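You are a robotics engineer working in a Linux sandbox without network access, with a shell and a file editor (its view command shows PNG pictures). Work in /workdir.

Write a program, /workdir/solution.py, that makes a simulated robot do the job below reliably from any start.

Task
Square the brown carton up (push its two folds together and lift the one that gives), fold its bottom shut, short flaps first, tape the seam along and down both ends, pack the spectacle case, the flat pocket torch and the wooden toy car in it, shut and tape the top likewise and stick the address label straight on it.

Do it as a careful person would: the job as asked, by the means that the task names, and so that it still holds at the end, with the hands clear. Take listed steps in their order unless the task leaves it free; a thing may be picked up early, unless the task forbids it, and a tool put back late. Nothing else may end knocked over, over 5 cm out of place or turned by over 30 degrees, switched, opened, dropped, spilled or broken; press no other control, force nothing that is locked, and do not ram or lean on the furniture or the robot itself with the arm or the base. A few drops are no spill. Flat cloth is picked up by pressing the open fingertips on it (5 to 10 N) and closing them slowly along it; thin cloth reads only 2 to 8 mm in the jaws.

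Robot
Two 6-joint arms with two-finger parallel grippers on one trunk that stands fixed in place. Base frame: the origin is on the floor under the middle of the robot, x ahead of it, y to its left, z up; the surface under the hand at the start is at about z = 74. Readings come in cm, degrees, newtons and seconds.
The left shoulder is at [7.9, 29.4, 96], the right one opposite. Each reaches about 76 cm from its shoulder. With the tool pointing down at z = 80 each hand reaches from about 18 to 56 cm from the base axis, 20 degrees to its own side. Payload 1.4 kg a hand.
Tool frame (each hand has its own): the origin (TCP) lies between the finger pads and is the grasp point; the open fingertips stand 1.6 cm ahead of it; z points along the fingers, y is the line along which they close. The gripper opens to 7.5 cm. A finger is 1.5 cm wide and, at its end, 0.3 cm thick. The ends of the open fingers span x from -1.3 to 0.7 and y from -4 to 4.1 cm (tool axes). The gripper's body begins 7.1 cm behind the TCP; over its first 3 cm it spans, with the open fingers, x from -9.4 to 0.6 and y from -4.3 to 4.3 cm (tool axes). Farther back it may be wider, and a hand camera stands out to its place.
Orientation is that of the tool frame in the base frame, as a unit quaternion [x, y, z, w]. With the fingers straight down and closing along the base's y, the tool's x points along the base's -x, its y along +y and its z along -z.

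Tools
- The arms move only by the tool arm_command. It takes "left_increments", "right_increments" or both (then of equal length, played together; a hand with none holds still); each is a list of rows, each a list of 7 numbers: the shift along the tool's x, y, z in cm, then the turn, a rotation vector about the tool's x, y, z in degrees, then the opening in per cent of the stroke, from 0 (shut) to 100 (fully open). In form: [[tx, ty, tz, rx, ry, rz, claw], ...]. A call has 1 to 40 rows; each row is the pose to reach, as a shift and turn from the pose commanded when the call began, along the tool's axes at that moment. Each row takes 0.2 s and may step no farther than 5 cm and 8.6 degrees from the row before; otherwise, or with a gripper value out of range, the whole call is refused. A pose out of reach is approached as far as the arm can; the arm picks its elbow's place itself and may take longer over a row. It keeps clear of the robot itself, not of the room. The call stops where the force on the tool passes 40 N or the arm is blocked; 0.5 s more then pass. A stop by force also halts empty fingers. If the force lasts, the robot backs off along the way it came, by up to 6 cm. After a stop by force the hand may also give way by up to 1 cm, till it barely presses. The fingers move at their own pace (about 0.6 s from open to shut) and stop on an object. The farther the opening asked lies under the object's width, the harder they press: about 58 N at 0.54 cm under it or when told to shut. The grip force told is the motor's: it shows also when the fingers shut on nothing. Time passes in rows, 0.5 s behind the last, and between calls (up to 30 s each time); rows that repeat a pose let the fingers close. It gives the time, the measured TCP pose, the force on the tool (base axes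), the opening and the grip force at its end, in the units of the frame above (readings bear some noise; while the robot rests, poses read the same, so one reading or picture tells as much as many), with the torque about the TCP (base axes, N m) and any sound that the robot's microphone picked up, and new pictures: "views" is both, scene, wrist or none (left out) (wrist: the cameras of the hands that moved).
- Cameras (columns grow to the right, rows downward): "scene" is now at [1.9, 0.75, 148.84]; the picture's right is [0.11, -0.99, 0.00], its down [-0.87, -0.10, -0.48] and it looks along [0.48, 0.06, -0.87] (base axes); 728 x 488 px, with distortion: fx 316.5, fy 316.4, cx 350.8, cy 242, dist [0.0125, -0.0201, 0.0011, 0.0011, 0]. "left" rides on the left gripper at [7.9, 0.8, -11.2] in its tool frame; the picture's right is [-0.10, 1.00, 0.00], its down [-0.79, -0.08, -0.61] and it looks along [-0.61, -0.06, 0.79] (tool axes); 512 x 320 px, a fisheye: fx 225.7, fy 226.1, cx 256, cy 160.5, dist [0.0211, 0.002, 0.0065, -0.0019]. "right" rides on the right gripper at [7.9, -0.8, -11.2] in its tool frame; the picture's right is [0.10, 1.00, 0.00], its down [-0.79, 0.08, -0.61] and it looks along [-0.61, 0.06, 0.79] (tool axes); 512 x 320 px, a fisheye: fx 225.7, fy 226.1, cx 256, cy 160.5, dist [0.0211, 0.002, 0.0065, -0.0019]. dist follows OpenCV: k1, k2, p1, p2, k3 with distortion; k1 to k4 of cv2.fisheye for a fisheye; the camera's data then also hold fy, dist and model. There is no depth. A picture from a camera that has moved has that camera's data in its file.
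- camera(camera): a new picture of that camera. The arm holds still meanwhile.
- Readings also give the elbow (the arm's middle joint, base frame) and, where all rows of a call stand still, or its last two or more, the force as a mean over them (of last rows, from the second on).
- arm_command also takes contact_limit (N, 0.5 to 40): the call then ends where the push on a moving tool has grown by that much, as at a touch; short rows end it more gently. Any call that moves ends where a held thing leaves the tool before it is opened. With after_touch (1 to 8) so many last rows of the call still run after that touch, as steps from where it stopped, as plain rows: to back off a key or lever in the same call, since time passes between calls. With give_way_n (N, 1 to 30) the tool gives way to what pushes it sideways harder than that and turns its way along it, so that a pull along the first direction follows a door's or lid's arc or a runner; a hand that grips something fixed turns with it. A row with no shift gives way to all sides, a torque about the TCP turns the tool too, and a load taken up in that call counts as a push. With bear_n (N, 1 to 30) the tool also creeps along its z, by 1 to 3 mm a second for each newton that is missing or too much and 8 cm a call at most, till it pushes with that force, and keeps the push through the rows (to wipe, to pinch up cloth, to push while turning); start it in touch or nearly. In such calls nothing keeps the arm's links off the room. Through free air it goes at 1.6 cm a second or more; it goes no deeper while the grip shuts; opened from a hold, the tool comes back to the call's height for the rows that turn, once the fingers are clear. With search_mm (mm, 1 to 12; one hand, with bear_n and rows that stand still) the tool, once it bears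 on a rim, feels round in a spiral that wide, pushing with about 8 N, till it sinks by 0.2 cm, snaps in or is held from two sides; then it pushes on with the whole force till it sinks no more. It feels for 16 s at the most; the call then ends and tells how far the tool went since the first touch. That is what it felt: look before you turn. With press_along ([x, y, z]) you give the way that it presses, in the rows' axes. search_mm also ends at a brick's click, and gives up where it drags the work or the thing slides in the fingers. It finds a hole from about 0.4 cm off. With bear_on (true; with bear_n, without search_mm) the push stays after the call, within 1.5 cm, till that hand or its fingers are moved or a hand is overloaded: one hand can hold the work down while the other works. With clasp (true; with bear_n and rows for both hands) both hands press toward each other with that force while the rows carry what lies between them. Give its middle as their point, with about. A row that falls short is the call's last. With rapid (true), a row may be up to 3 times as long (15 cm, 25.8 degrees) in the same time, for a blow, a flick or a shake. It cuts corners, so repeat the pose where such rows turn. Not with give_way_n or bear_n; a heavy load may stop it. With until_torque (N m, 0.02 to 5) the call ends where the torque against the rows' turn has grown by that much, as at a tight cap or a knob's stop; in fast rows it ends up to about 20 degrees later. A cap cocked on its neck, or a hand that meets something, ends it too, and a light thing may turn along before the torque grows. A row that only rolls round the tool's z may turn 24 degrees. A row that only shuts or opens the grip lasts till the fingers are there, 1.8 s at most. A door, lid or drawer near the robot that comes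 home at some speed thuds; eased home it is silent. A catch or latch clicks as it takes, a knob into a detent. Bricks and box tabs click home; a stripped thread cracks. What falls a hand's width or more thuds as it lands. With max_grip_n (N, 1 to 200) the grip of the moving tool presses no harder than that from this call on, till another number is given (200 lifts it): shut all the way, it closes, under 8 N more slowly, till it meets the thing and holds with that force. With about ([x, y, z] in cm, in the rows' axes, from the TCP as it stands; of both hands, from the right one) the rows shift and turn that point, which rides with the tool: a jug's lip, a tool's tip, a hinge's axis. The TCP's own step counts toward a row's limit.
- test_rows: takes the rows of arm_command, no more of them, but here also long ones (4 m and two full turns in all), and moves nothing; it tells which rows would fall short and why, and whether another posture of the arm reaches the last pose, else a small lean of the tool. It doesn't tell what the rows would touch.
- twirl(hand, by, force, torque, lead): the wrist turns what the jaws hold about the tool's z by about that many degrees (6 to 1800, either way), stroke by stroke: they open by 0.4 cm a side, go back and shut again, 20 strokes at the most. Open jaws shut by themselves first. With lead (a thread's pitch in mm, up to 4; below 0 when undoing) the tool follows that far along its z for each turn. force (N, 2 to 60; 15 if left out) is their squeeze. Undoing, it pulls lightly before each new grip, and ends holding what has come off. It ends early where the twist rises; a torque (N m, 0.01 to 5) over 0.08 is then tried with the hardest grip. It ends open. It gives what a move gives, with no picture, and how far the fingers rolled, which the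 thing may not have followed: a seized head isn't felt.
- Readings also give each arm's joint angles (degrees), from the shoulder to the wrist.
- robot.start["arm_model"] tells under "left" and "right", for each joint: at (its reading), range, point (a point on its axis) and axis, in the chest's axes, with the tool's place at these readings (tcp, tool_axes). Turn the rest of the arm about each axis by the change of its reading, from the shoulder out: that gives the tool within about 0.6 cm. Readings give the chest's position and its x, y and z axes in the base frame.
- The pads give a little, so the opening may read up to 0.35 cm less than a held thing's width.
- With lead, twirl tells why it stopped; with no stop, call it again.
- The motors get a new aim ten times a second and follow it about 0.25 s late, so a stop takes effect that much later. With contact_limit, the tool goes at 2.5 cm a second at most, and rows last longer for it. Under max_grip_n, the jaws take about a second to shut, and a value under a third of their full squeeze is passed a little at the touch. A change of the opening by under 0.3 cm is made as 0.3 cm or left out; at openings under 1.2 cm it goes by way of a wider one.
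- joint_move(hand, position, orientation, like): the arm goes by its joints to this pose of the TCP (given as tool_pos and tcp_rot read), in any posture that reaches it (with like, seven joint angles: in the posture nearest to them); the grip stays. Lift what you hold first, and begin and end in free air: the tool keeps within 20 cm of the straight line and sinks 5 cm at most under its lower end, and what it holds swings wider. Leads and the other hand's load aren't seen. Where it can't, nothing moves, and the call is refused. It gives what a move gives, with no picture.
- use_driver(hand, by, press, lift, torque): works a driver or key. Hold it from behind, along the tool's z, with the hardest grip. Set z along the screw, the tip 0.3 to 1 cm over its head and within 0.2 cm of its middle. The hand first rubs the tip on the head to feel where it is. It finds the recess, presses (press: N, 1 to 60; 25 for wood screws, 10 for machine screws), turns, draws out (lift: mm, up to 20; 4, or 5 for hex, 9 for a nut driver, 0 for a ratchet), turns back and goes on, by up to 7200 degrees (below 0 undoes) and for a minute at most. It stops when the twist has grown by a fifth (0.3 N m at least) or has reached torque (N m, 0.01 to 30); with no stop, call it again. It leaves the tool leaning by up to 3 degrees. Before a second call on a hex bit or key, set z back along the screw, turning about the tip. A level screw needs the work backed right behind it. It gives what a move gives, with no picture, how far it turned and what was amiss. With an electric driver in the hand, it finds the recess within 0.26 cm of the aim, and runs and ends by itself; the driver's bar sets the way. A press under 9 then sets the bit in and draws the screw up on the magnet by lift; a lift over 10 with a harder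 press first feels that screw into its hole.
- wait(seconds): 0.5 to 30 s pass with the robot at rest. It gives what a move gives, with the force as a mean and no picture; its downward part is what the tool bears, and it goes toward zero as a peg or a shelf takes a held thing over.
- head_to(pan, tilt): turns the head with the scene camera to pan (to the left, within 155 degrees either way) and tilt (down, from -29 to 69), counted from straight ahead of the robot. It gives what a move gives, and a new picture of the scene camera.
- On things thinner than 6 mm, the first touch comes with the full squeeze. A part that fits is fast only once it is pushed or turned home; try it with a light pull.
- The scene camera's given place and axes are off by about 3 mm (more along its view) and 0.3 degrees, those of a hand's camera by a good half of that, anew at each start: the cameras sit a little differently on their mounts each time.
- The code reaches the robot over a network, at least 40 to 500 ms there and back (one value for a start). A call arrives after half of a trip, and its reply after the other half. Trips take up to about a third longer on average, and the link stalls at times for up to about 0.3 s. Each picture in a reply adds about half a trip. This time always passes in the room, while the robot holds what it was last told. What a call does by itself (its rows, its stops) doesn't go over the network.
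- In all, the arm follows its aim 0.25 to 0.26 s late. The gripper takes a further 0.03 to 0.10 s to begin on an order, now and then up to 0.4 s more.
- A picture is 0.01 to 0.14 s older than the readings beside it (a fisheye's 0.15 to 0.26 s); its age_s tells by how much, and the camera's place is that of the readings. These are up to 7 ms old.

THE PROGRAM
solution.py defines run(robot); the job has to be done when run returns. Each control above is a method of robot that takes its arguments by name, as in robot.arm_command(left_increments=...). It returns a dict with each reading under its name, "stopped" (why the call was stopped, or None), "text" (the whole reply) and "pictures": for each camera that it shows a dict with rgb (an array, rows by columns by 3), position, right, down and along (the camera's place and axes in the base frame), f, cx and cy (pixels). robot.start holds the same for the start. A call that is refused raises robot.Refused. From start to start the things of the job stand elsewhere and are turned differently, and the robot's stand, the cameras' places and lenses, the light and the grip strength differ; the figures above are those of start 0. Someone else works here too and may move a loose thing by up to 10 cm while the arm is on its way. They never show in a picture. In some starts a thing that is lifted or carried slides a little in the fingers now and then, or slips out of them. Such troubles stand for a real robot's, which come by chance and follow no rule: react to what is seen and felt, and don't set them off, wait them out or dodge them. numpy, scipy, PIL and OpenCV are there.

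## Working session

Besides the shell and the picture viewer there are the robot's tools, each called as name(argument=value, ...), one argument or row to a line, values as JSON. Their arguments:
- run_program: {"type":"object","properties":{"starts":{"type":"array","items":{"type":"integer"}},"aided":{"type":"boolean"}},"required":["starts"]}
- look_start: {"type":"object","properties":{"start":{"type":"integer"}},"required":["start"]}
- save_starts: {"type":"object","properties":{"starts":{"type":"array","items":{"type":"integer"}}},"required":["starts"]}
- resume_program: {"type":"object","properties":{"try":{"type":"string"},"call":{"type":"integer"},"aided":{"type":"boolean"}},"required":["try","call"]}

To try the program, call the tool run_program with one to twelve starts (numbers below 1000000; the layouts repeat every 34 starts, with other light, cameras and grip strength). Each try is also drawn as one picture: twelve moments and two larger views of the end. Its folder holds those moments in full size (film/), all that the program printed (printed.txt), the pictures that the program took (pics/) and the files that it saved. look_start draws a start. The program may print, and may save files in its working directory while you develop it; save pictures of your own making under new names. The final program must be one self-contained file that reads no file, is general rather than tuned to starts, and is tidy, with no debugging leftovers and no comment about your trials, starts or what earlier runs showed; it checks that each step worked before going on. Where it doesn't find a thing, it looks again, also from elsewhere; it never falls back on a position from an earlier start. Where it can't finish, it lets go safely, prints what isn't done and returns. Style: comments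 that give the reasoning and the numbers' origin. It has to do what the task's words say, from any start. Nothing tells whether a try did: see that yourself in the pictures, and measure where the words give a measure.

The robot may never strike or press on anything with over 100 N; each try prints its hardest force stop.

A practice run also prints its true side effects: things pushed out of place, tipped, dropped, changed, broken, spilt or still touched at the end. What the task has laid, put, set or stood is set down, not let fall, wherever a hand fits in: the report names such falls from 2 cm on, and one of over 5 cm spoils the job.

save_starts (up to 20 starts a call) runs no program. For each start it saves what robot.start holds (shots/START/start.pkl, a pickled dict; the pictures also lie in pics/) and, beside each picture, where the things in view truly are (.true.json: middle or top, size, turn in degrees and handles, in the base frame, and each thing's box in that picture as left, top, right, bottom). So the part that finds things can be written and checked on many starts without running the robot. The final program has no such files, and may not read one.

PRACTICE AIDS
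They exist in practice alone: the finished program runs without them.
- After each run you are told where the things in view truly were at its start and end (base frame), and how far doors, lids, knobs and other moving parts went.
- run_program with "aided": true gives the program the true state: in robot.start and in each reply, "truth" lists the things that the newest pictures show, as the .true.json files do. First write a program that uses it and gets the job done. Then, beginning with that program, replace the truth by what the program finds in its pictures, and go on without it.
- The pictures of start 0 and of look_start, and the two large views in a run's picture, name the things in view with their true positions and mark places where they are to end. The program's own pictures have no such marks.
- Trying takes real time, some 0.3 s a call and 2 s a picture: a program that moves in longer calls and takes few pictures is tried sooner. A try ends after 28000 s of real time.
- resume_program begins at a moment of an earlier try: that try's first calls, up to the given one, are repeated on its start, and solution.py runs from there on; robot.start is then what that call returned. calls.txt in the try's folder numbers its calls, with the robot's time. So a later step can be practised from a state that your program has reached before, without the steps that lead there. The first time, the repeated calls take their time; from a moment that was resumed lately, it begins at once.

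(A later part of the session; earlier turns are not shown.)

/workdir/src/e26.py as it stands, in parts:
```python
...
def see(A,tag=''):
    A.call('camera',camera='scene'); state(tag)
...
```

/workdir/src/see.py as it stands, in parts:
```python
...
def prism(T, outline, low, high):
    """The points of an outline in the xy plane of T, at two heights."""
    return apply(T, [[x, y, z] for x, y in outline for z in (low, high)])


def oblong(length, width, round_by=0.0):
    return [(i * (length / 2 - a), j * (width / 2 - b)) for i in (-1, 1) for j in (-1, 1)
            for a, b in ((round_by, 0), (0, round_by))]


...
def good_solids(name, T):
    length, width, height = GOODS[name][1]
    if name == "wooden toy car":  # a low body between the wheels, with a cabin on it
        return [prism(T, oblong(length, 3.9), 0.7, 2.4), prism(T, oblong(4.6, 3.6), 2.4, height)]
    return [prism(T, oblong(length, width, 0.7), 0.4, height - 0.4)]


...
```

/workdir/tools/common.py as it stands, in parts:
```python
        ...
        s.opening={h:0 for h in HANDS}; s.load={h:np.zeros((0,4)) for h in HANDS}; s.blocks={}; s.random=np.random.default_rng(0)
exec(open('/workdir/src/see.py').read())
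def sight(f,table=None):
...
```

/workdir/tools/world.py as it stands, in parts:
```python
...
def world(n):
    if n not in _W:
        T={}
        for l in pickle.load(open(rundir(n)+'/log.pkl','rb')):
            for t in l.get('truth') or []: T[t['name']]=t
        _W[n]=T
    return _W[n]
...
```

```bash
cd /workdir; for e in e8 e10 e13 e16 e17 e23 e24; do echo "## $e"; cat src/$e.py; done; cat tools/scan.py
```

```text
## e8
def run(robot):
    b=Bot(robot); b.claw={'left':0.,'right':0.}
    b.cam(); b.state()
    c,r,a=carton_true(b)
    def notch(ph,back=0,F=None,w=3):
        C=c+11*r+16*(r*cs(ph)+Z*sn(ph))+.35*Z; bis=r*cs(ph/2)+Z*sn(ph/2); C=C+.3*bis
        tl=np.clip(90-ph/2,15,55); o=r*sn(tl)+Z*cs(tl)
        R=frame(-o*cs(25)+a*sn(25),x=-a)
        T=tip(C-bis*w/2/np.tan(np.radians(ph/2))+back*o,R)
        return T if F is None else loaded('right',T,F,C)
    b.go('right',shifted(b.cmd['right'],-10*Y),claw=40)
    b.jgo('right',notch(42,7))
    b.go('right',notch(42,1),*[notch(x) for x in range(45,81,5)],notch(85,F=-8*Z-2*r),step=1.5,hold=1,views='scene'); b.state(85)
    b.go('left',shifted(b.cmd['left'],-4*r+6*Z),shifted(b.cmd['left'],-16*r+14*Z),views='scene'); b.state('left off')
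    for top in (130,150,165):
        b.go('right',*[notch(x,F=-8*Z-2*r) for x in np.arange(90,top+1,5)],step=1.5,hold=2,views='scene'); b.state(top)
        b.go('right',*[notch(x,F=-5*Z) for x in np.arange(top,89,-5)],step=1.5,hold=1,views='scene'); b.state('90')
        if top>130: break
        c,r,a=carton_true(b)
    b.go('right',notch(90,8),step=1.5,hold=4,views='scene'); b.state('off')
    b.save(); quiet_end()
## e10
def panels(B,up,which='walls long short'):
    """B: x seam, z = open side considered (up=+1 top flaps)"""
    out=[]
    for s in(1,-1):
        if 'walls' in which: out+=[Block(B@pose([s*11.17,0,0]),(.35,16.7,10.1)),Block(B@pose([0,s*8.17,0]),(22.7,.35,10.1))]
        if 'long' in which: out+=[Block(B@pose([0,s*8.17,up*9.05]),(22,.35,8))]
        if 'short' in which: out+=[Block(B@pose([s*11.17,0,up*8.65]),(.35,15.5,8))]
    return out
def upright(B):
    """same box with z up and x to the right"""
    x=B[:3,0]*(1 if B[1,0]<0 else -1)
    return pose(B[:3,3],frame(Z,x=x))
def aimed(p,tilt,az,roll):
    """finger ends at p; the hand leans by tilt toward the bearing az"""
    o=heading(az)*sin(tilt)+Z*cos(tilt)
    return tip_at(p,frame(-o,x=heading(az+roll)+1e-3*Z) if tilt<1 else frame(-o,x=heading(az))@rot(Z,roll))
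def main(robot):
    A=Arms(robot); A.opening={'left':0,'right':7.5}
    A.call('camera',camera='scene'); true_things(A); B=true_box()
    A.blocks['box']=[Block(B,(22.7,16.7,26))]
    r,a=B[:3,0],B[:3,2]; H=B[:3,3]-5.05*a+8.1*Z
    goal=vec(42,-13,92.2)
    def make(p,dl,flip,gy):
        gr=heading(gy); ga=np.cross(Z,gr); Hg=goal+8.1*ga
        def at(Hh,rr,pp,back=0):
            aa=np.cross(Z,rr); z0=aa*cos(pp)-Z*sin(pp); z=z0*cos(dl)+rr*sin(dl)
            return pose(Hh-5.8*z0-back*z,frame(z,y=flip*np.cross(z0,rr)))
        T=at(H,r,p); low=-Z*8*sin(p)*.85+a*0; mid=heading((bearing(r)+gy)/2)
        return [shifted(at(H,r,p,5),low),shifted(at(H,r,p,-.5),low),T,at(H+5*Z+3*a,r,p+15),at(Hg+6*Z-5*ga,mid,72),at(Hg+5*Z-3*ga,gr,90),at(Hg+2.5*Z-ga,gr,92),at(Hg,gr,90)]
    h='right'
    res=A.choose(h,make,[(20,30,40),range(-30,31,15),(1,-1),(-100,-115,-130)],cost=lambda p,d,f,s:p*.02+abs(d)*.01,skip=['box'],opening=7.5); print(res[:2]); W=res[2]
    pin=B[:3,3]-9*r+8.35*Z
    res=A.choose('left',lambda t,az,ro:[aimed(pin+4*Z,t,az,ro),aimed(pin,t,az,ro)],[(30,45),range(60,151,30),range(0,360,45)],skip=['box'],extra=A.blocks['box']); print(res[:2]); P=res[2]
    A.travel('left',P[0]); A.move('left',P[1],loaded('left',P[1],-4*Z,pin),step=1)
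    A.travel(h,W[0]); A.move(h,*W[1:3],step=1.5,views='scene'); A.jaws(h,0,views='scene'); state('pinched')
    A.move('left',shifted(P[0],-2*r+Z),shifted(P[0],-16*r+4*Z))
    for T in W[3:]:
        A.move(h,T,step=1.5,turn=5,hold=1,views='scene'); state()
    A.jaws(h,4); A.move(h,W[-1]@pose([0,0,-5]),views='scene'); state('free'); print(true_box())
## e13
DRY=False
def need(r,tag,least=0):
    print('  plan',tag,round(float(r[0]),1),r[1])
    if r[0]<least and not DRY: raise Failed(tag)
    return r
def pointing(p,pitch,az,roll):
    """finger ends at p, tool pointing at bearing az and down by pitch; roll 0: camera below, jaws level"""
    z=heading(az)*cos(pitch)-Z*sin(pitch)
    return tip_at(p,frame(z,y=heading(az+90))@rot(Z,roll))
def both(A,W,**k): return A.glide(left=W['left'],right=W['right'],**k)
def see(A,tag=''):
    A.call('camera',camera='scene'); state(tag)
def true_carton():
    """standing carton; side 0 = right wall, z up"""
    t=TRUTH; C=t['brown carton']; x=heading(C['yaw']); f=vec(*C['centre'])
    al=[t[k]['now'] for k in('left wall','right wall') if k in t][0]
    down=any(v['pivot'][2]>f[2] for k,v in t.items() if 'bottom flap' in k) or any(v['pivot'][2]<f[2] for k,v in t.items() if 'top flap' in k)
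    sh=al if down else 180-al; s=1 if down else -1
    c=f+s*(.17*np.cross(Z,x)+8*rot(Z,sh)@x)
    e='bottom' if down else 'top'
    names=('right','back','left','front') if down else ('right','front','left','back')
    up=tuple(t.get(f'{k} {e} flap',{}).get('now',0) for k in names)
    return Carton(pose(c,frame(Z,x=x)),sh,up,(0,0,0,0) if down else None)
def put(A,K): A.blocks['box']=K.blocks()
def main(robot):
    A=Arms(robot); A.opening={'left':4.5,'right':4.5}
    see(A); true_things(A); K=true_carton(); put(A,K)
    c,al=K.middle,K.shear; dg=bearing(11*K.seam+8*K.across)
    def box(c,dg,al): return Carton(pose(c,rot(Z,dg-bearing(11*X+8*heading(al)))),al)
    def at(h,c,dg,al,pitch,dev,roll,back=0):
        s=1 if h=='right' else -1
        half=np.sqrt(22.7**2+16.7**2+2*22.7*16.7*cos(al))/2
        p=c+s*heading(dg)*(half-2.25/np.tan(np.radians(al/2))+back)-1.5*Z
        return pointing(p,pitch,dg+(180 if s>0 else 0)+dev,roll)
    goal=vec(42,-4,c[2]); d2=-72
    plan=[(c,dg,al,6),(c,dg,al,0),(c,dg,70,0),((c+goal)/2,(dg+d2)/2,80,0),(goal,d2,85,0),(goal,d2,100,0),(goal,d2,90,4)]
    W=need(A.choose_both(lambda h,*k:[at(h,*p[:3],*k,p[3]) for p in plan],[(0,15,30),range(-30,31,15),(0,-30,30)],cost=lambda p,d,r:abs(d)*.01+abs(wrap(r,180))*.01,skip=['box'],work=[box(*p[:3]).blocks() for p in plan]),'corners',-.2)[1]
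    def go(*ps,**k): both(A,{h:[at(h,*p[:3],*W[h],p[3]) for p in ps] for h in HANDS},**k)
    for h in HANDS: A.travel(h,at(h,*plan[0][:3],*W[h],6))
    go(*plan[1:5],step=1,turn=4,views='scene'); state(85)
    a=85
    for _ in range(4):
        go(plan[6],step=1,hold=3,views='scene'); state('free')
        e=90-true_carton().shear
        if e<2 or DRY: break
        a+=e; go((goal,d2,a,0),step=1,hold=3,views='scene'); state(('push',a))
    K=true_carton() if not DRY else box(goal,d2,90); put(A,K)
    ang=[-8,0,25,50,75,90,105]
    def short(h,p0,p1,dev,roll):
        k=0 if h=='right' else 2
        return [pointing(K.on_flap(k,a,6.3,0,1.5 if a<0 else .3),p0+(p1-p0)*max(a,0)/105,bearing(-K.side(k)[2])+dev,roll) for a in ang]
    A.opening={'left':0,'right':0}
    W=need(A.choose_both(short,[(0,15,30),(30,45,60),range(-45,46,15),(0,-45,45,90,-90)],cost=lambda p,q,d,r:abs(d)*.005+abs(r)*.003,skip=['box'],work=[K.but(upper=(max(a,0),0,max(a,0),0)).blocks() for a in ang]),'short')[2]
    for h in HANDS: A.travel(h,W[h][0])
    for i,j in((1,4),(4,6),(6,7)):
        both(A,{h:W[h][i:j] for h in HANDS},step=1.2,hold=1,views='scene'); state(ang[j-1])
    both(A,{h:W[h][4:2:-1] for h in HANDS},step=1.2,hold=3,views='scene'); state('off')
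    A.call('wait',seconds=8); see(A,'8s')
## e16
DRY=False
def need(r,tag,least=0):
    print('  plan',tag,round(float(r[0]),1),r[1])
    if r[0]<least and not DRY: raise Failed(tag)
    return r
def pointing(p,pitch,az,roll):
    """finger ends at p, tool pointing at bearing az and down by pitch; roll 0: camera below, jaws level"""
    z=heading(az)*cos(pitch)-Z*sin(pitch)
    return tip_at(p,frame(z,y=heading(az+90))@rot(Z,roll))
def both(A,W,**k): return A.glide(left=W['left'],right=W['right'],**k)
def see(A,tag=''):
    A.call('camera',camera='scene'); state(tag)
def true_carton():
    """standing carton; side 0 = right wall, z up"""
    t=TRUTH; C=t['brown carton']; x=heading(C['yaw']); f=vec(*C['centre'])
    al=[t[k]['now'] for k in('left wall','right wall') if k in t][0]
    down=any(v['pivot'][2]>f[2] for k,v in t.items() if 'bottom flap' in k) or any(v['pivot'][2]<f[2] for k,v in t.items() if 'top flap' in k)
    sh=al if down else 180-al; s=1 if down else -1
    c=f+s*(.17*np.cross(Z,x)+8*rot(Z,sh)@x)
    e='bottom' if down else 'top'
    names=('right','back','left','front') if down else ('right','front','left','back')
    up=tuple(t.get(f'{k} {e} flap',{}).get('now',0) for k in names)
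    return Carton(pose(c,frame(Z,x=x)),sh,up,(0,0,0,0) if down else None)
def put(A,K): A.blocks['box']=K.hull()
def main(robot):
    A=Arms(robot); A.opening={'left':4,'right':4}
    see(A); true_things(A); K=true_carton(); put(A,K)
    A.opening={'left':0,'right':0}; A.glide(left=[shifted(A.aim['left'],-7*K.seam+2*Z)],right=[shifted(A.aim['right'],7*K.seam+2*Z)])
    A.travel('left',pose([36,25,98],DOWN))
    h='right'
    for k in(1,3):
        def at(a,p,flip,back=0):
            crease,edge,face=K.flap(k,a); e=K.seam*(1 if h=='right' else -1)
            z=-e*cos(p)-edge*sin(p)
            return pose(crease+5.5*edge+CARD/2*face+8.7*e-back*z,frame(z,y=flip*face))
        a0=K.upper[k]
        plan=[(a0,5),(a0,0),(20,0),(40,0),(60,0),(78,0),(45,0),(45,5)]
        def flaps(a): u=list(K.upper); u[k]=a; return [b for i,b in enumerate(K.but(upper=u).blocks()) if i!=3*k+1]
        W=need(A.choose(h,lambda *c:[at(a,*c,b) for a,b in plan],[(0,10,20,30,45),(1,-1)],cost=lambda p,f:abs(p-15)*.01,skip=['box'],opening=0,work=[flaps(a) for a,_ in plan]),'pinch',-.5)[2]
        A.opening[h]=4; A.travel(h,W[0])
        def go(ix,tag,**k): A.move(h,*[W[i] for i in ix],step=1.2,turn=4,views='scene',**k); state(tag); print(A.force(h),A.now[h+'_wrist_torque'],A.width(h))
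        go([1],'in'); A.opening[h]=0; go([1],'shut',hold=3)
        go([2],20); go([3],40); go([4,5],78); A.call('wait',seconds=10); go([6],45)
        A.opening[h]=3; go([6],'open',hold=2); go([7],'free')
        K=true_carton() if not DRY else K.but(upper=(90,50,90,50 if k==3 else 0)); put(A,K)
    A.travel('right',pose([36,-40,95],DOWN)); A.opening['left']=7.5
    top=K.middle+5.4*Z-7*K.seam
    def press(p,s,dev): 
        return [pointing(top+d*Z,p,bearing(s*K.seam)+dev,0) for d in(7,3,0)]
    W=need(A.choose('left',press,[(35,45,55,65),(1,),(0,)],cost=lambda p,s,d:abs(p-50)*.02,skip=['box'],work=[K.blocks(),[],K.but(upper=(90,90,90,90)).blocks()]),'press')[2]
    A.travel('left',W[0]); A.move('left',*W[1:],step=1,hold=2,views='scene'); state('down'); print(A.force('left'),A.tip('left')-top)
    for F in(10,20):
        A.move('left',loaded('left',W[2],-F*Z,top),step=.5,hold=3,views='scene'); state(F); print(A.force('left'),A.tip('left')-top)
## e17
DRY=False
def need(r,tag,least=0):
    print('  plan',tag,round(float(r[0]),1),r[1])
    if r[0]<least and not DRY: raise Failed(tag)
    return r
def pointing(p,pitch,az,roll):
    """finger ends at p, tool pointing at bearing az and down by pitch; roll 0: camera below, jaws level"""
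    z=heading(az)*cos(pitch)-Z*sin(pitch)
    return tip_at(p,frame(z,y=heading(az+90))@rot(Z,roll))
def both(A,W,**k): return A.glide(left=W['left'],right=W['right'],**k)
def see(A,tag=''):
    A.call('camera',camera='scene'); state(tag)
def true_carton():
    """standing carton; side 0 = right wall, z up"""
    t=TRUTH; C=t['brown carton']; x=heading(C['yaw']); f=vec(*C['centre'])
    al=[t[k]['now'] for k in('left wall','right wall') if k in t][0]
    down=any(v['pivot'][2]>f[2] for k,v in t.items() if 'bottom flap' in k) or any(v['pivot'][2]<f[2] for k,v in t.items() if 'top flap' in k)
    sh=al if down else 180-al; s=1 if down else -1
    c=f+s*(.17*np.cross(Z,x)+8*rot(Z,sh)@x)
    e='bottom' if down else 'top'
    names=('right','back','left','front') if down else ('right','front','left','back')
    up=tuple(t.get(f'{k} {e} flap',{}).get('now',0) for k in names)
    return Carton(pose(c,frame(Z,x=x)),sh,up,(0,0,0,0) if down else None)
def put(A,K): A.blocks['box']=K.hull()
GUN=np.array([[-5,2,w,2] for w in(-1,1)]+[[-10.45+2.6*cos(a),5.75+2.6*sin(a),0,2.8] for a in range(0,360,60)]+[[u,3.2,0,1.8] for u in(-18,-21,-24,-28)])
GUN_MID=vec(-13,4.5,0)
def gun_pose(p,t,lean):
    u=-Z*cos(lean)+t*sin(lean); v=-Z*sin(lean)-t*cos(lean)
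    return pose(p,np.column_stack([u,v,np.cross(u,v)]))
def gun_true():
    g=TRUTH['blue tape gun']; u=heading(g['yaw']); v=np.cross(Z,u)
    return pose(vec(*g['centre'])+14.15*u-5*v,np.column_stack([u,v,Z]))
def gun_grip(beta,u,flip): return pose([u,3.2,-.3],frame(vec(sin(beta),0,-cos(beta)),y=flip*Y))
def gun_blocks(G): return [Block(G@pose([-8,5,0]),(18,12.5,5.8)),Block(G@pose([-23,3.2,0]),(13,2.4,3.4))]
def main(robot):
    A=Arms(robot); A.opening={'left':3,'right':7.5}; h='right'
    see(A); K=true_carton(); put(A,K)
    top=K.middle+5.4*Z-7*K.seam
    P=pointing(top,35,bearing(K.seam),0); A.move('left',loaded('left',P,(-8*Z,top)),hold=3); A.move('left',loaded('left',P,(-14*Z,top)),hold=1,views='scene'); state('held')
    TRUTH.setdefault('blue tape gun',dict(centre=[40.4,-56.6,76.9],yaw=10,size=[30.7,12.5,5.8])); true_things(A); G=gun_true(); A.blocks['blue tape gun']=gun_blocks(G)
    mid=apply(G,[-20,3.2,0])
    def spot(a,dx,dy): return shifted(turned(G,Z,a,mid),vec(dx,dy,0))
    def pick(G,H): return [G@H@pose([0,0,-7]),G@H,shifted(G@H,4*Z)]
    r=need(A.choose(h,lambda a,dx,dy,b:pick(spot(a,dx,dy),gun_grip(b,-19.5,-1)),[range(0,91,15),(0,5,10),(0,5),(10,20)],cost=lambda a,x,y,b:a*.01+x*.02+y*.02+abs(b-20)*.03,skip=['blue tape gun'],work=None),'flipped')
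    a,dx,dy,beta=r[1]; G2=spot(a,dx,dy); H=gun_grip(beta,-19.5,-1)
    W=need(A.choose(h,lambda b:pick(G,gun_grip(b,-20,1))[:2]+pick(G2,gun_grip(b,-20,1))[1::-1],[(10,20,30)],skip=['blue tape gun']),'turn')[2]
    A.travel(h,W[0]); A.move(h,W[1],step=1.5); A.jaws(h,0); A.move(h,shifted(W[1],.5*Z),shifted(W[2],.5*Z),W[2],step=1.5,turn=5); A.jaws(h,7.5); A.move(h,W[3],views='both')
    G=gun_true() if not DRY else G2; print('gun',gap(G,G2)); A.blocks['blue tape gun']=gun_blocks(G)
    W=pick(G,H); A.travel(h,W[0]); A.move(h,W[1],step=1.5); A.jaws(h,0); A.move(h,shifted(W[1],12*Z),views='both'); print(TRUTH['blue tape gun'],A.width(h))
    del A.blocks['blue tape gun']; A.load[h]=np.column_stack([apply(inv(H),GUN[:,:3]),GUN[:,3]])
    KEEP.update(H=H,KT=K.T)
    t=-K.seam; o=K.middle+5.4*Z
    def at(s,z,lean,F=0*Z):
        G=gun_pose(o+s*t+z*Z,t,lean); return loaded(h,G@H,(F,G[:3,3]),(4.5*Z,apply(G,GUN_MID)))
    run=[at(-17,-5,-8),at(-12.55,-5,-8),at(-12.55,1.2,-8),at(-3,1.2,-8)]
    print('rate',A.rate(h,run,skip=['box'],mates=[A.shape('left',solve('left',A.at('left'))[0])]*4))
    A.travel(h,run[0],step=2.5,turn=5); A.call('head_to',pan=-10,tilt=45); print(TRUTH['blue tape gun'],apply(A.at(h)@inv(H),[-14.15,5,0]))
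## e23
DRY=False
def need(r,tag,least=0):
    print('  plan',tag,round(float(r[0]),1),r[1])
    if r[0]<least and not DRY: raise Failed(tag)
    return r
def pointing(p,pitch,az,roll):
    """finger ends at p, tool pointing at bearing az and down by pitch; roll 0: camera below, jaws level"""
    z=heading(az)*cos(pitch)-Z*sin(pitch)
    return tip_at(p,frame(z,y=heading(az+90))@rot(Z,roll))
def both(A,W,**k): return A.glide(left=W['left'],right=W['right'],**k)
def see(A,tag=''):
    A.call('camera',camera='scene'); state(tag)
def true_carton():
    """standing carton; side 0 = right wall, z up"""
    t=TRUTH; C=t['brown carton']; x=heading(C['yaw']); f=vec(*C['centre'])
    al=[t[k]['now'] for k in('left wall','right wall') if k in t][0]
    down=any(v['pivot'][2]>f[2] for k,v in t.items() if 'bottom flap' in k) or any(v['pivot'][2]<f[2] for k,v in t.items() if 'top flap' in k)
    sh=al if down else 180-al; s=1 if down else -1
    c=f+s*(.17*np.cross(Z,x)+8*rot(Z,sh)@x)
    e='bottom' if down else 'top'
    names=('right','back','left','front') if down else ('right','front','left','back')
    up=tuple(t.get(f'{k} {e} flap',{}).get('now',0) for k in names)
    return Carton(pose(c,frame(Z,x=x)),sh,up,(0,0,0,0) if down else None)
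def put(A,K): A.blocks['box']=K.hull()
GUN=np.array([[-5,2,w,2] for w in(-1,1)]+[[-10.45+2.6*cos(a),5.75+2.6*sin(a),0,2.8] for a in range(0,360,60)]+[[u,3.2,0,1.8] for u in(-18,-21,-24,-28)])
GUN_MID=vec(-13,4.5,0)
def gun_pose(p,t,lean):
    u=-Z*cos(lean)+t*sin(lean); v=-Z*sin(lean)-t*cos(lean)
    return pose(p,np.column_stack([u,v,np.cross(u,v)]))
def gun_true():
    g=TRUTH['blue tape gun']; u=heading(g['yaw']); v=np.cross(Z,u)
    return pose(vec(*g['centre'])+14.15*u-5*v,np.column_stack([u,v,Z]))
def gun_grip(beta,u,flip): return pose([u,3.2,-.3],frame(vec(sin(beta),0,-cos(beta)),y=flip*Y))
def gun_blocks(G): return [Block(G@pose([-8,5,0]),(18,12.5,5.8)),Block(G@pose([-23,3.2,0]),(13,2.4,3.4))]
def main(robot):
    A=Arms(robot); h='right'; H=KEEP['H']; see(A); true_things(A); A.blocks.pop('blue tape gun',0)
    A.load[h]=np.column_stack([apply(inv(H),GUN[:,:3]),GUN[:,3]])
    goal=Carton(pose([48,-19,87.1],rot(Z,-48)))
    for i in range(3):
        K=true_carton().but(upper=None)
        way=[Carton(blend(K.T,goal.T,f)) for f in np.linspace(0,1.15,6)]
        Hh=inv(K.T)@pointing(K.middle+5.4*Z,35,bearing(K.seam)+5,0)
        A.move('left',shifted(K.T@Hh,2*Z),loaded('left',K.T@Hh,(-8*Z,K.middle+5.4*Z)),step=1.5,hold=2)
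        A.move('left',*[loaded('left',k.T@Hh,(-8*Z+3*unit(goal.middle-K.middle),k.middle+5.4*Z)) for k in way],step=1,turn=3); A.move('left',shifted(way[-1].T@Hh,3*Z),views='scene'); state('dragged')
    K=true_carton().but(upper=None) if not DRY else goal.but(upper=None); put(A,K); KEEP.update(KT=K.T)
    t=-K.seam; o=K.middle+5.4*Z; n=np.cross(t,Z)
    def at(s,z,lean,F=0*Z):
        G=gun_pose(o+s*t+z*Z,t,lean); return loaded(h,G@H,(F,G[:3,3]),(4.5*Z,apply(G,GUN_MID)))
    def tell(tag):
        G=A.at(h)@inv(H); d=G[:3,3]-o
        print(tag,'roller s,n,z',np.round([d@t,d@n,d[2]],1),'lean',round(np.degrees(np.arcsin(G[:3,0]@t))),'F',np.round([A.force(h)@t,A.force(h)@n,A.force(h)[2]]))
    run=[(-3,1.2,-10),(5,1.2,-10),(12.5,1.2,-15),(12.55,-1,-45),(12.55,-5,-45),(16,-5,-45)]
    mates=[A.shape(h,solve(h,at(*w))[0]) for w in run]
    r=need(A.choose('left',lambda s,p,az,ro:[pointing(o+s*t+6*n,p,az,ro)]*6,[(-2,2,6,9),(20,35,50),range(-125,-39,15),(-90,-45,0,45,90)],cost=lambda s,p,az,ro:abs(ro)*.003,opening=0,skip=['box'],work=[K.blocks()]*6,mates=mates),'pin')
    P=r[2][0]; A.opening['left']=0; A.travel('left',shifted(P,4*Z)); A.move('left',loaded('left',P,(-10*Z,apply(P,TIP))),step=1,hold=2)
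    A.travel(h,at(-3,5,-10),step=2.5,turn=5)
    def go(tag,*w,**k): A.move(h,*[at(*a) for a in w],step=k.pop('step',.5),turn=3,**k); tell(tag)
    D=-4*Z
    go('down',(-3,1.2,-10,D),hold=2); go('roll',(1,1.2,-10,D)); go('lift1',(1,2.3,-10),hold=15); go('down',(1,1.2,-10,D)); go('roll',(3,1.2,-10,D))
    go('hop2',(3,2.2,-10),(5,2.2,-10),(5,1.2,-10,D)); go('roll',(6,1.2,-10,D))
    go('hop4',(6,2.2,-10),(10,2.2,-10),(10,1.2,-10,D),views='scene')
    go('edge',(11.35,1.2,-15,D)); go('corner',(12.2,.6,-15,-1*Z),(12.4,-.3,-20),(12.2,-.6,-25,-1.5*t),step=.3)
    go('lean',(11.8,-1,-45,-2.5*t)); go('wall',(11.8,-3,-45,-2.5*t)); go('wall',(11.8,-5,-45,-2.5*t),views='scene'); state()
    for s in(14,16,19,23): go('off',(s,-5,-45),step=1)
## e24
DRY=False
def need(r,tag,least=0):
    print('  plan',tag,round(float(r[0]),1),r[1])
    if r[0]<least and not DRY: raise Failed(tag)
    return r
def pointing(p,pitch,az,roll):
    """finger ends at p, tool pointing at bearing az and down by pitch; roll 0: camera below, jaws level"""
    z=heading(az)*cos(pitch)-Z*sin(pitch)
    return tip_at(p,frame(z,y=heading(az+90))@rot(Z,roll))
def both(A,W,**k): return A.glide(left=W['left'],right=W['right'],**k)
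def see(A,tag=''):
    A.call('camera',camera='scene'); state(tag)
def true_carton():
    """standing carton; side 0 = right wall, z up"""
    t=TRUTH; C=t['brown carton']; x=heading(C['yaw']); f=vec(*C['centre'])
    al=[t[k]['now'] for k in('left wall','right wall') if k in t][0]
    down=any(v['pivot'][2]>f[2] for k,v in t.items() if 'bottom flap' in k) or any(v['pivot'][2]<f[2] for k,v in t.items() if 'top flap' in k)
    sh=al if down else 180-al; s=1 if down else -1
    c=f+s*(.17*np.cross(Z,x)+8*rot(Z,sh)@x)
    e='bottom' if down else 'top'
    names=('right','back','left','front') if down else ('right','front','left','back')
    up=tuple(t.get(f'{k} {e} flap',{}).get('now',0) for k in names)
    return Carton(pose(c,frame(Z,x=x)),sh,up,(0,0,0,0) if down else None)
def put(A,K): A.blocks['box']=K.hull()
GUN=np.array([[-5,2,w,2] for w in(-1,1)]+[[-10.45+2.6*cos(a),5.75+2.6*sin(a),0,2.8] for a in range(0,360,60)]+[[u,3.2,0,1.8] for u in(-18,-21,-24,-28)])
GUN_MID=vec(-13,4.5,0)
def gun_pose(p,t,lean):
    u=-Z*cos(lean)+t*sin(lean); v=-Z*sin(lean)-t*cos(lean)
    return pose(p,np.column_stack([u,v,np.cross(u,v)]))
def gun_true():
    g=TRUTH['blue tape gun']; u=heading(g['yaw']); v=np.cross(Z,u)
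    return pose(vec(*g['centre'])+14.15*u-5*v,np.column_stack([u,v,Z]))
def gun_grip(beta,u,flip): return pose([u,3.2,-.3],frame(vec(sin(beta),0,-cos(beta)),y=flip*Y))
def gun_blocks(G): return [Block(G@pose([-8,5,0]),(18,12.5,5.8)),Block(G@pose([-23,3.2,0]),(13,2.4,3.4))]
def main(robot):
    A=Arms(robot); h='right'; H=KEEP['H']; see(A); true_things(A); A.blocks.pop('blue tape gun',0)
    A.load[h]=np.column_stack([apply(inv(H),GUN[:,:3]),GUN[:,3]])
    K=Carton(KEEP['KT'],upper=None); put(A,K)
    t=-K.seam; o=K.middle+5.4*Z; n=np.cross(t,Z)
    def at(s,z,lean,F=0*Z):
        G=gun_pose(o+s*t+z*Z,t,lean); return loaded(h,G@H,(F,G[:3,3]),(4.5*Z,apply(G,GUN_MID)))
    def tell(tag):
        G=A.at(h)@inv(H); d=G[:3,3]-o
        print(tag,'s,n,z',np.round([d@t,d@n,d[2]],1),'lean',round(np.degrees(np.arcsin(G[:3,0]@t))),'F',np.round([A.force(h)@t,A.force(h)@n,A.force(h)[2]]))
    def go(tag,*w,**k): A.move(h,*[at(*a) for a in w],step=k.pop('step',.5),turn=3,**k); tell(tag)
    for l in(-36,-30,-24,-18,-12):
        go('tilt',(11.8+(l+45)*.03,-5,l,-2.5*t))
        if 'snap' in A.now['text']: break
    go('off',(17,-5,-25),(17,3,-25),step=1.5,views='scene')
    go('over',(10,8,-10),(-10,8,5),(-16,6,8),(-16,-4.5,8),step=2.5,views='scene')
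    go('wall',(-12,-4.5,8,3*t),step=1,hold=2)
    for z in(-2,-.6,0,.4,.8,1.2):
        go('up',(-12,z,8,3*t))
        if (apply(A.at(h)@inv(H),[0,0,0])-o)@t>-10.3: break
    go('top',(-7,1.2,5,-4*Z)); go('top',(-4,1.2,5,-4*Z),views='scene')
    for s,z in((-4,5),(-4,9),(-8,9),(-12,9),(-16,9),(-22,9)):
        go('away',(s,z,5),step=1.5)
        if 'snap' in A.now['text']: break
    see(A)
from common import *
exec(open('/workdir/src/x.py').read())
A=Fake()
def pinch(K,k,a,reach,along,phi,flip,back=0):
    c,e,f=K.flap(k,a); al=K.side(k)[1]; z=-e*cos(phi)+al*sin(phi)
    return pose(c+reach*e+along*al+CARD/2*f-back*z,frame(z,y=flip*f))
def shorts(K,top):
    ang=[-8,0,30,60,90,115,top]
    def mk(h,p0,p1,dev,roll,n):
        k=0 if h=='right' else 2
        return [pointing(K.on_flap(k,a,6.3,n,1.5 if a<0 else .3),p0+(p1-p0)*np.clip(a/110,0,1),bearing(-K.side(k)[2])+dev,roll) for a in ang]
    return A.choose_both(mk,[(15,30,45),(50,65,80),range(-60,61,20),(0,-45,45,90,-90),(0,)],opening=0,work=[K.but(upper=(max(a,0),0,max(a,0),0)).blocks() for a in ang])
def longs(K,h,k):
    ang=[0,0,30,55,78]; sg=(1 if k==1 else -1)*(1 if h=='left' else -1)
    def mk(phi,flip): return [pinch(K,k,a,5.5,sg*8.7,-sg*phi,flip,5 if i==0 else 0) for i,a in enumerate(ang)]
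    return A.choose(h,mk,[(90,80,70,60),(1,-1)],opening=1.5,work=[K.but(upper=(90,a if k==1 else 45,90,a if k==3 else 0)).blocks()[:] for a in ang])
def both_pinch(K):
    shear=[50,90,130]
    def mk(h,al,phi,flip):
        k=1 if h=='left' else 3
        return [pinch(K.but(shear=s),k,0,5.8,al,phi,flip,b) for s,b in((50,5),(50,0),(90,0),(130,0),(90,5))]
    return A.choose_both(mk,[(-5,0,5),range(-60,61,15),(1,-1)],opening=2,work=[K.but(shear=s).blocks() for s in(50,50,90,130,90)])
if __name__=='__main__':
  for x,y in((46,-22),(42,-22),(46,-15),(50,-22)):
    for psi in(-45,-55,-65):
        out=f'{x} {y} {psi}:'
        for z,top in((87.1,155),(79.45,135)):
            K=Carton(pose([x,y,z],rot(Z,psi)),lower=(0,0,0,0) if z>80 else None)
            r=shorts(K,top); out+=' | short %.1f %s'%(r[0],r[1] and r[1]['right'][:4])
            out+=' long %.1f %.1f'%(longs(K,'left',1)[0],longs(K,'left',3)[0])
            if z>80: r=both_pinch(K); out+=' pp %.1f'%r[0]
        print(out,flush=True)
```

View /workdir/start0/pics/000_scene.png

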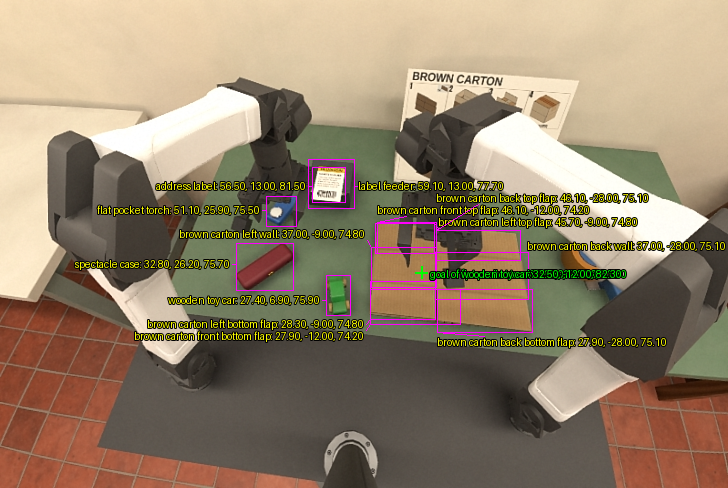

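```bash
cd /workdir; python3 - <<'E'
s=open('src/see.py').read()
s=s.replace("return [prism(T, oblong(length, 3.9), 0.7, 2.4), prism(T, oblong(4.6, 3.6), 2.4, height)]","return [prism(T, oblong(9.2, 3.2), 1.0, 2.3), prism(T, oblong(3.4, 2.8), 2.3, height - 0.2)]")
open('src/see.py','w').write(s)
E
sed -i 's#src/arms.py \$(ls#src/arms.py src/see.py $(ls#' build; cat build; ./py tools/_a.py; ./py - <<'E'
import sys; sys.path.insert(0,'tools')
from world import *
for k,v in world(0).items(): print(k,{a:b for a,b in v.items() if a not in('name','box')})
E
```

```text
#!/bin/bash
# ./build e9 [RUN CALL] -> dev solution (with the commanded state of that moment)
cd /workdir; (cat src/geo.py src/model.py src/arms.py src/see.py $(ls src/steps*.py 2>/dev/null) src/dbg.py src/$1.py; [ -n "$2" ] && python3 tools/resume.py $2 $3) > solution.py; python3 -m py_compile solution.py
0.4095427989959717
brown carton       31 [-0.11  0.02  0.66] [0.4  0.34 0.45] [0.81 0.95 1.37]
blue tape gun      10 [0.26 0.08 0.7 ] [0.43 0.38 0.57] [0.84 0.73 1.57]
spectacle case     34 [0.07 0.11 0.02] [0.45 0.36 0.41] [0.97 0.88 0.86]
wooden toy car     34 [0.03 0.09 0.59] [0.48 0.37 1.91] [1.16 0.94 4.25]
flat pocket torch  34 [-0.1   0.07 -0.25] [0.43 0.33 0.75] [0.92 0.8  1.75]
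address label      34 [ 0.    0.11 -0.09] [0.53 0.35 0.38] [1.06 0.79 0.8 ]
carton leaflet     4 [ 1.54 -0.33 -0.38] [0.16 0.51 0.48] [1.81 1.01 1.09]
brown carton {'centre': [37.0, -12.0, 74.2], 'size': [22.0, 10.1, 0.4], 'yaw': -90.0, 'tilt': 0, 'foot_top_z': [74.0, 74.3]}
spectacle case {'centre': [32.8, 26.2, 75.7], 'size': [14.8, 5.2, 3.4], 'yaw': -44.0, 'tilt': 0, 'foot_top_z': [74.0, 77.4]}
brown carton inside {'top': [32.5, -12.0, 82.3], 'size': [20.8, 14.8], 'yaw': -90.0}
flat pocket torch {'centre': [51.1, 25.9, 75.5], 'size': [10.0, 5.0, 3.0], 'yaw': 157.0, 'tilt': 0, 'foot_top_z': [74.0, 77.0]}
wooden toy car {'centre': [27.4, 6.9, 75.9], 'size': [9.6, 4.9, 3.8], 'yaw': -165.0, 'tilt': 0, 'foot_top_z': [74.0, 77.8]}
address label {'centre': [56.5, 13.0, 81.5], 'size': [7.6, 11.4, 0.0], 'yaw': -90.0, 'tilt': 0, 'foot_top_z': [81.4, 81.6]}
brown carton left bottom flap {'centre': [28.3, -9.0, 74.8], 'handles': [[25.0, -11.6, 74.9]], 'moves': 'turns', 'axis': [0.0, -1.0, 0.03], 'pivot': [32.3, -9.0, 74.8], 'now': 0.0, 'shut_open': [90.0, 0.0]}
brown carton front bottom flap {'centre': [27.9, -12.0, 74.2], 'handles': [[24.6, -8.4, 74.2]], 'moves': 'turns', 'axis': [0.0, 1.0, 0.0], 'pivot': [31.9, -12.0, 74.2], 'now': 0.0, 'shut_open': [90.0, 0.0]}
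brown carton left wall {'centre': [37.0, -9.0, 74.8], 'moves': 'turns', 'axis': [-1.0, 0.0, 0.0], 'pivot': [37.0, -17.0, 74.9], 'now': 2.0, 'shut_open': [90.0, 0.0]}
brown carton back bottom flap {'centre': [27.9, -28.0, 75.1], 'handles': [[24.6, -31.6, 75.1]], 'moves': 'turns', 'axis': [0.0, -1.0, 0.0], 'pivot': [31.9, -28.0, 75.1], 'now': 0.0, 'shut_open': [90.0, 0.0]}
label feeder {'centre': [59.1, 13.0, 77.7], 'size': [12.0, 11.8, 7.5], 'yaw': -90.0, 'tilt': 0, 'foot_top_z': [74.0, 81.5]}
brown carton left top flap {'centre': [45.7, -9.0, 74.8], 'handles': [[49.0, -9.0, 74.8]], 'moves': 'turns', 'axis': [0.0, 1.0, -0.03], 'pivot': [41.7, -9.0, 74.8], 'now': 0.0, 'shut_open': [90.0, 0.0]}
brown carton back wall {'centre': [37.0, -28.0, 75.1], 'moves': 'turns', 'axis': [-1.0, 0.0, 0.0], 'pivot': [37.0, -39.0, 74.9], 'now': 178.0, 'shut_open': [90.0, 0.0]}
brown carton front top flap {'centre': [46.1, -12.0, 74.2], 'handles': [[49.4, -12.0, 74.2]], 'moves': 'turns', 'axis': [0.0, -1.0, 0.0], 'pivot': [42.1, -12.0, 74.2], 'now': 0.0, 'shut_open': [90.0, 0.0]}
brown carton back top flap {'centre': [46.1, -28.0, 75.1], 'handles': [[49.4, -28.0, 75.1]], 'moves': 'turns', 'axis': [0.0, 1.0, 0.0], 'pivot': [42.1, -28.0, 75.1], 'now': 0.0, 'shut_open': [90.0, 0.0]}
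blue tape gun {'centre': [40.4, -56.6, 76.9], 'size': [30.7, 12.5, 5.8], 'yaw': 10.0, 'tilt': 0, 'foot_top_z': [74.0, 79.8], 'handles': [[31.5, -59.9, 76.9]]}
```

```bash
cd /workdir; cat src/e11.py | sed -n 14,60p; ls runs | tr '\n' ' ' | cut -c1-900; for r in 018 019 020 021 022; do echo "## $r"; grep -v '^ *$' runs/${r}_*/printed.txt | grep -E 'TRUTH|plan|^\(' | cut -c1-140 | head -14; done
```

```text
    """finger ends at p; the hand leans by tilt toward the bearing az"""
    o=heading(az)*sin(tilt)+Z*cos(tilt)
    return tip_at(p,frame(-o,x=heading(az+roll)+1e-3*Z) if tilt<1 else frame(-o,x=heading(az))@rot(Z,roll))
def true_rim(end='bottom'):
    """centre of the upper rim, seam bearing (to the right wall), interior angle"""
    t=TRUTH; P={k:vec(*t[f'{k} {end} flap']['pivot']) for k in('left','right','front','back') if f'{k} {end} flap' in t}
    for k in('left','right','front','back'):
        if k not in P and k+' wall' in t: P[k]=vec(*t[k+' wall']['centre'])
    if 'front' not in P: P['front']=vec(*t['brown carton']['centre'])
    c=(P['front']+P['back'])/2; psi=bearing(P['right']-P['left'])
    return c,psi,(bearing(P['back']-P['front'])-psi)%180
def see(A,tag=''):
    A.call('camera',camera='scene'); state(tag)
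def main(robot):
    A=Arms(robot); A.opening={'left':3,'right':3}
    see(A); true_things(A); c,psi,al=true_rim(); print(c,psi,al); c[2]=98.0
    A.blocks['box']=[standing(c,psi,(24,18,26))]
    def at(h,c,psi,al,lean,flip,up=0):
        s=1 if h=='right' else -1
        d=heading(psi+al); R=frame(-Z*cos(lean)+d*sin(lean),x=flip*d)
        return pose(c+s*11.17*heading(psi)+up*Z,R)
    goal=vec(47,-15,98)
    plan=[(c,psi,al,4.2),(c,psi,al,0),(c,psi,133,0),(c,psi,90,0),((c+goal)/2,-86,90,0),(goal,-45,90,0),(goal,-45,90,4.2)]
    W={}
    for h in HANDS:
        r=A.choose(h,lambda l,f:[at(h,p[0],p[1],p[2],l,f,p[3]) for p in plan],[range(-40,41,10),(1,-1)],cost=lambda l,f:abs(l)*.01,skip=['box']); print(h,r[:2]); W[h]=r[1]
    def go(*ps,**k): A.glide(**{h:[at(h,p[0],p[1],p[2],*W[h],p[3]) for p in ps] for h in HANDS},**k)
    for h in HANDS: A.travel(h,at(h,*plan[0][:3],*W[h],4.2))
    go(plan[1],step=1.5,views='scene'); state()
    A.opening={'left':0,'right':0}; go(plan[1],hold=3)
    for hold in (0,):
        go(*[(c,psi,a,0) for a in np.linspace(al,133,8)],turn=5,hold=2,views='scene'); state('over')
        go(*[(c,psi,a,0) for a in np.linspace(133,90,5)],turn=5,hold=2,views='scene'); state('90')
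    go(*[(c+(goal-c)*t,psi+(-45-psi)*t,90,0) for t in np.linspace(0,1,9)],turn=5,hold=2,views='scene'); state('moved')
    A.opening={'left':5,'right':5}; go(plan[5],hold=3,views='scene'); state('open')
    go(plan[6],views='scene'); state('free')
    A.call('wait',seconds=10); see(A,'10s'); print(true_rim())
002_start1 004_start1 005_start33 006_start33 007_start0 008_start0 009_start0 010_start0 011_start0 012_start0 013_start3 014_start3 015_start3 016_start0 017_start0 018_start0 019_start0 020_start0 021_start0 022_start0 023_start0 024_start0 025_start0 026_start0 027_start0 028_start0 029_start0 030_start0 031_start0 032_start0 033_start0 034_start0 035_start0 036_start0 037_start0 038_start0 039_start0 040_start0 040_start1 040_start2 040_start3 041_start10 041_start11 041_start12 041_start13 041_start14 041_start15 041_start4 041_start5 041_start6 041_start7 041_start8 041_start9 042_start16 042_start17 042_start18 042_start19 042_start20 042_start21 042_start22 042_start23 042_start24 043_start25 043_start26 043_start27 043_start28 043_start29 043_start30 043_start31 043_start32 043_start33 
## 018
   TRUTH pinched [45.9, -13.4, 74.2] -79.0 0 walls 85 95 85 bot 0 -1 0 -1 top 1 - - 0
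   TRUTH  [45.9, -13.4, 74.2] -79.0 0 walls 85 95 85 bot 0 -1 0 -1 top 1 - - 0
   TRUTH  [45.9, -13.4, 74.2] -79.0 0 walls 85 95 85 bot 0 -1 - -1 top 1 0 - 0
   TRUTH  [45.9, -13.4, 74.2] -79.0 0 walls 85 95 85 bot 0 -1 - -1 top 1 0 - 0
   TRUTH  [45.9, -13.4, 74.2] -79.0 0 walls 85 95 85 bot 0 -1 - -1 top 1 0 - 0
   TRUTH  [45.9, -13.4, 74.2] -79.0 0 walls 85 95 85 bot 0 -1 - -1 top 1 0 1 0
   TRUTH free [45.9, -13.4, 74.2] -79.0 0 walls 85 95 85 bot 0 -1 - -1 top 1 0 - 0
## 019
(np.float64(1.8091046920430327), (40, -30, 1, -115))
(4.0, (30, 90, 45))
   TRUTH pinched [47.4, -8.1, 74.4] -82.0 3 walls 57 123 57 bot 0 -1 0 -37 top 0 0 3 0
   TRUTH  [44.6, -7.7, 78.2] -82.0 20 walls 57 123 57 bot 0 -1 0 -37 top 0 0 - 0
   TRUTH  [41.7, -5.3, 83.3] -99.0 45 walls 49 131 49 bot 0 -1 0 -30 top 0 0 - 0
   TRUTH  [43.2, -3.0, 86.2] -117.0 69 walls 48 132 48 bot 0 -1 0 -22 top -2 0 - 0
   TRUTH  [43.9, -1.7, 87.0] -118.0 84 walls 46 134 46 bot 0 -1 0 -10 top - 0 8 0
   TRUTH  [43.8, -1.5, 87.1] -118.0 90 walls 45 135 45 bot 0 -1 0 -4 top - 0 4 0
   TRUTH free [41.1, -1.1, 87.1] -127.0 90 walls 65 115 65 bot 0 -1 0 -13 top - 0 2 0
## 020
   TRUTH  [41.1, -1.1, 87.1] -127.0 90 walls 65 115 65 bot 0 -1 0 -13 top - 0 2 0
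   TRUTH  [40.9, -3.4, 87.1] -142.0 90 walls 84 96 84 bot -3 -3 53 -13 top -1 0 3 -
   TRUTH over [41.1, -4.4, 87.3] -123.0 83 walls 106 75 105 bot 16 -15 52 -13 top -1 -1 11 -
   TRUTH 90 [41.0, -4.4, 87.3] -123.0 83 walls 106 74 106 bot 16 -15 52 -13 top -1 -1 12 -
   TRUTH moved [48.4, -17.4, 88.2] -61.0 85 walls 90 90 90 bot 0 3 49 -13 top -2 -1 1 -
   TRUTH open [49.5, -21.0, 88.5] -50.0 87 walls 107 73 107 bot -1 -15 49 -13 top -1 -1 3 -
   TRUTH free [49.6, -21.1, 88.9] -49.0 87 walls 107 73 107 bot 0 -15 49 -13 top -1 -1 3 -
   TRUTH 10s [49.7, -21.0, 88.9] -48.0 87 walls 107 73 107 bot 0 -13 46 -13 top -1 -1 2 -
(array([ 53.1, -13.5,  93.9]), np.float64(-47.95457982405968), np.float64(106.39276798241033))
## 021
   TRUTH  [41.1, -1.1, 87.1] -127.0 90 walls 65 115 65 bot 0 -1 0 -13 top - 0 2 0
  plan left 4.0 (35, 0, 0)
  plan right 3.5 (65, -15, 0)
   TRUTH 80 [37.1, -2.3, 90.5] -152.0 114 walls 135 45 135 bot 0 0 - -16 top -1 - 1 4
   TRUTH 100 [35.1, -4.4, 90.1] -138.0 111 walls 135 45 135 bot - 1 0 -8 top -4 0 1 8
   TRUTH ('push', 100) [35.1, -4.4, 90.1] -138.0 111 walls 135 45 135 bot - 1 0 -8 top -4 0 1 8
   TRUTH free [33.8, -3.4, 91.2] -126.0 108 walls 112 68 112 bot 0 1 0 -17 top -1 - 1 2
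   TRUTH 8s [33.8, -3.3, 91.2] -125.0 108 walls 112 68 112 bot 0 1 0 -17 top -1 - 1 2
(array([42.65, -6.  , 93.65]), np.float64(-125.1806993612421), np.float64(111.9401794460549))
## 022
   TRUTH  [41.1, -1.1, 87.1] -127.0 90 walls 65 115 65 bot 0 -1 0 -13 top - 0 2 0
  plan left 0.9 (15, 0, 0)
  plan right 0.7 (15, -15, 0)
   TRUTH 80 [38.8, -2.8, 87.1] -133.0 90 walls 95 85 95 bot 0 -1 - - top -1 0 1 0
   TRUTH 100 [35.7, -3.4, 87.1] -128.0 90 walls 110 70 110 bot 0 -1 0 - top -1 0 1 0
   TRUTH ('push', 100) [35.7, -3.4, 87.1] -128.0 90 walls 110 70 110 bot 0 -1 0 - top -1 0 1 0
   TRUTH free [35.9, -2.3, 87.1] -124.0 90 walls 98 82 98 bot 0 -1 - - top -1 0 1 0
   TRUTH 8s [35.9, -2.3, 87.1] -124.0 90 walls 98 82 98 bot 0 -1 - - top -1 0 1 0
```

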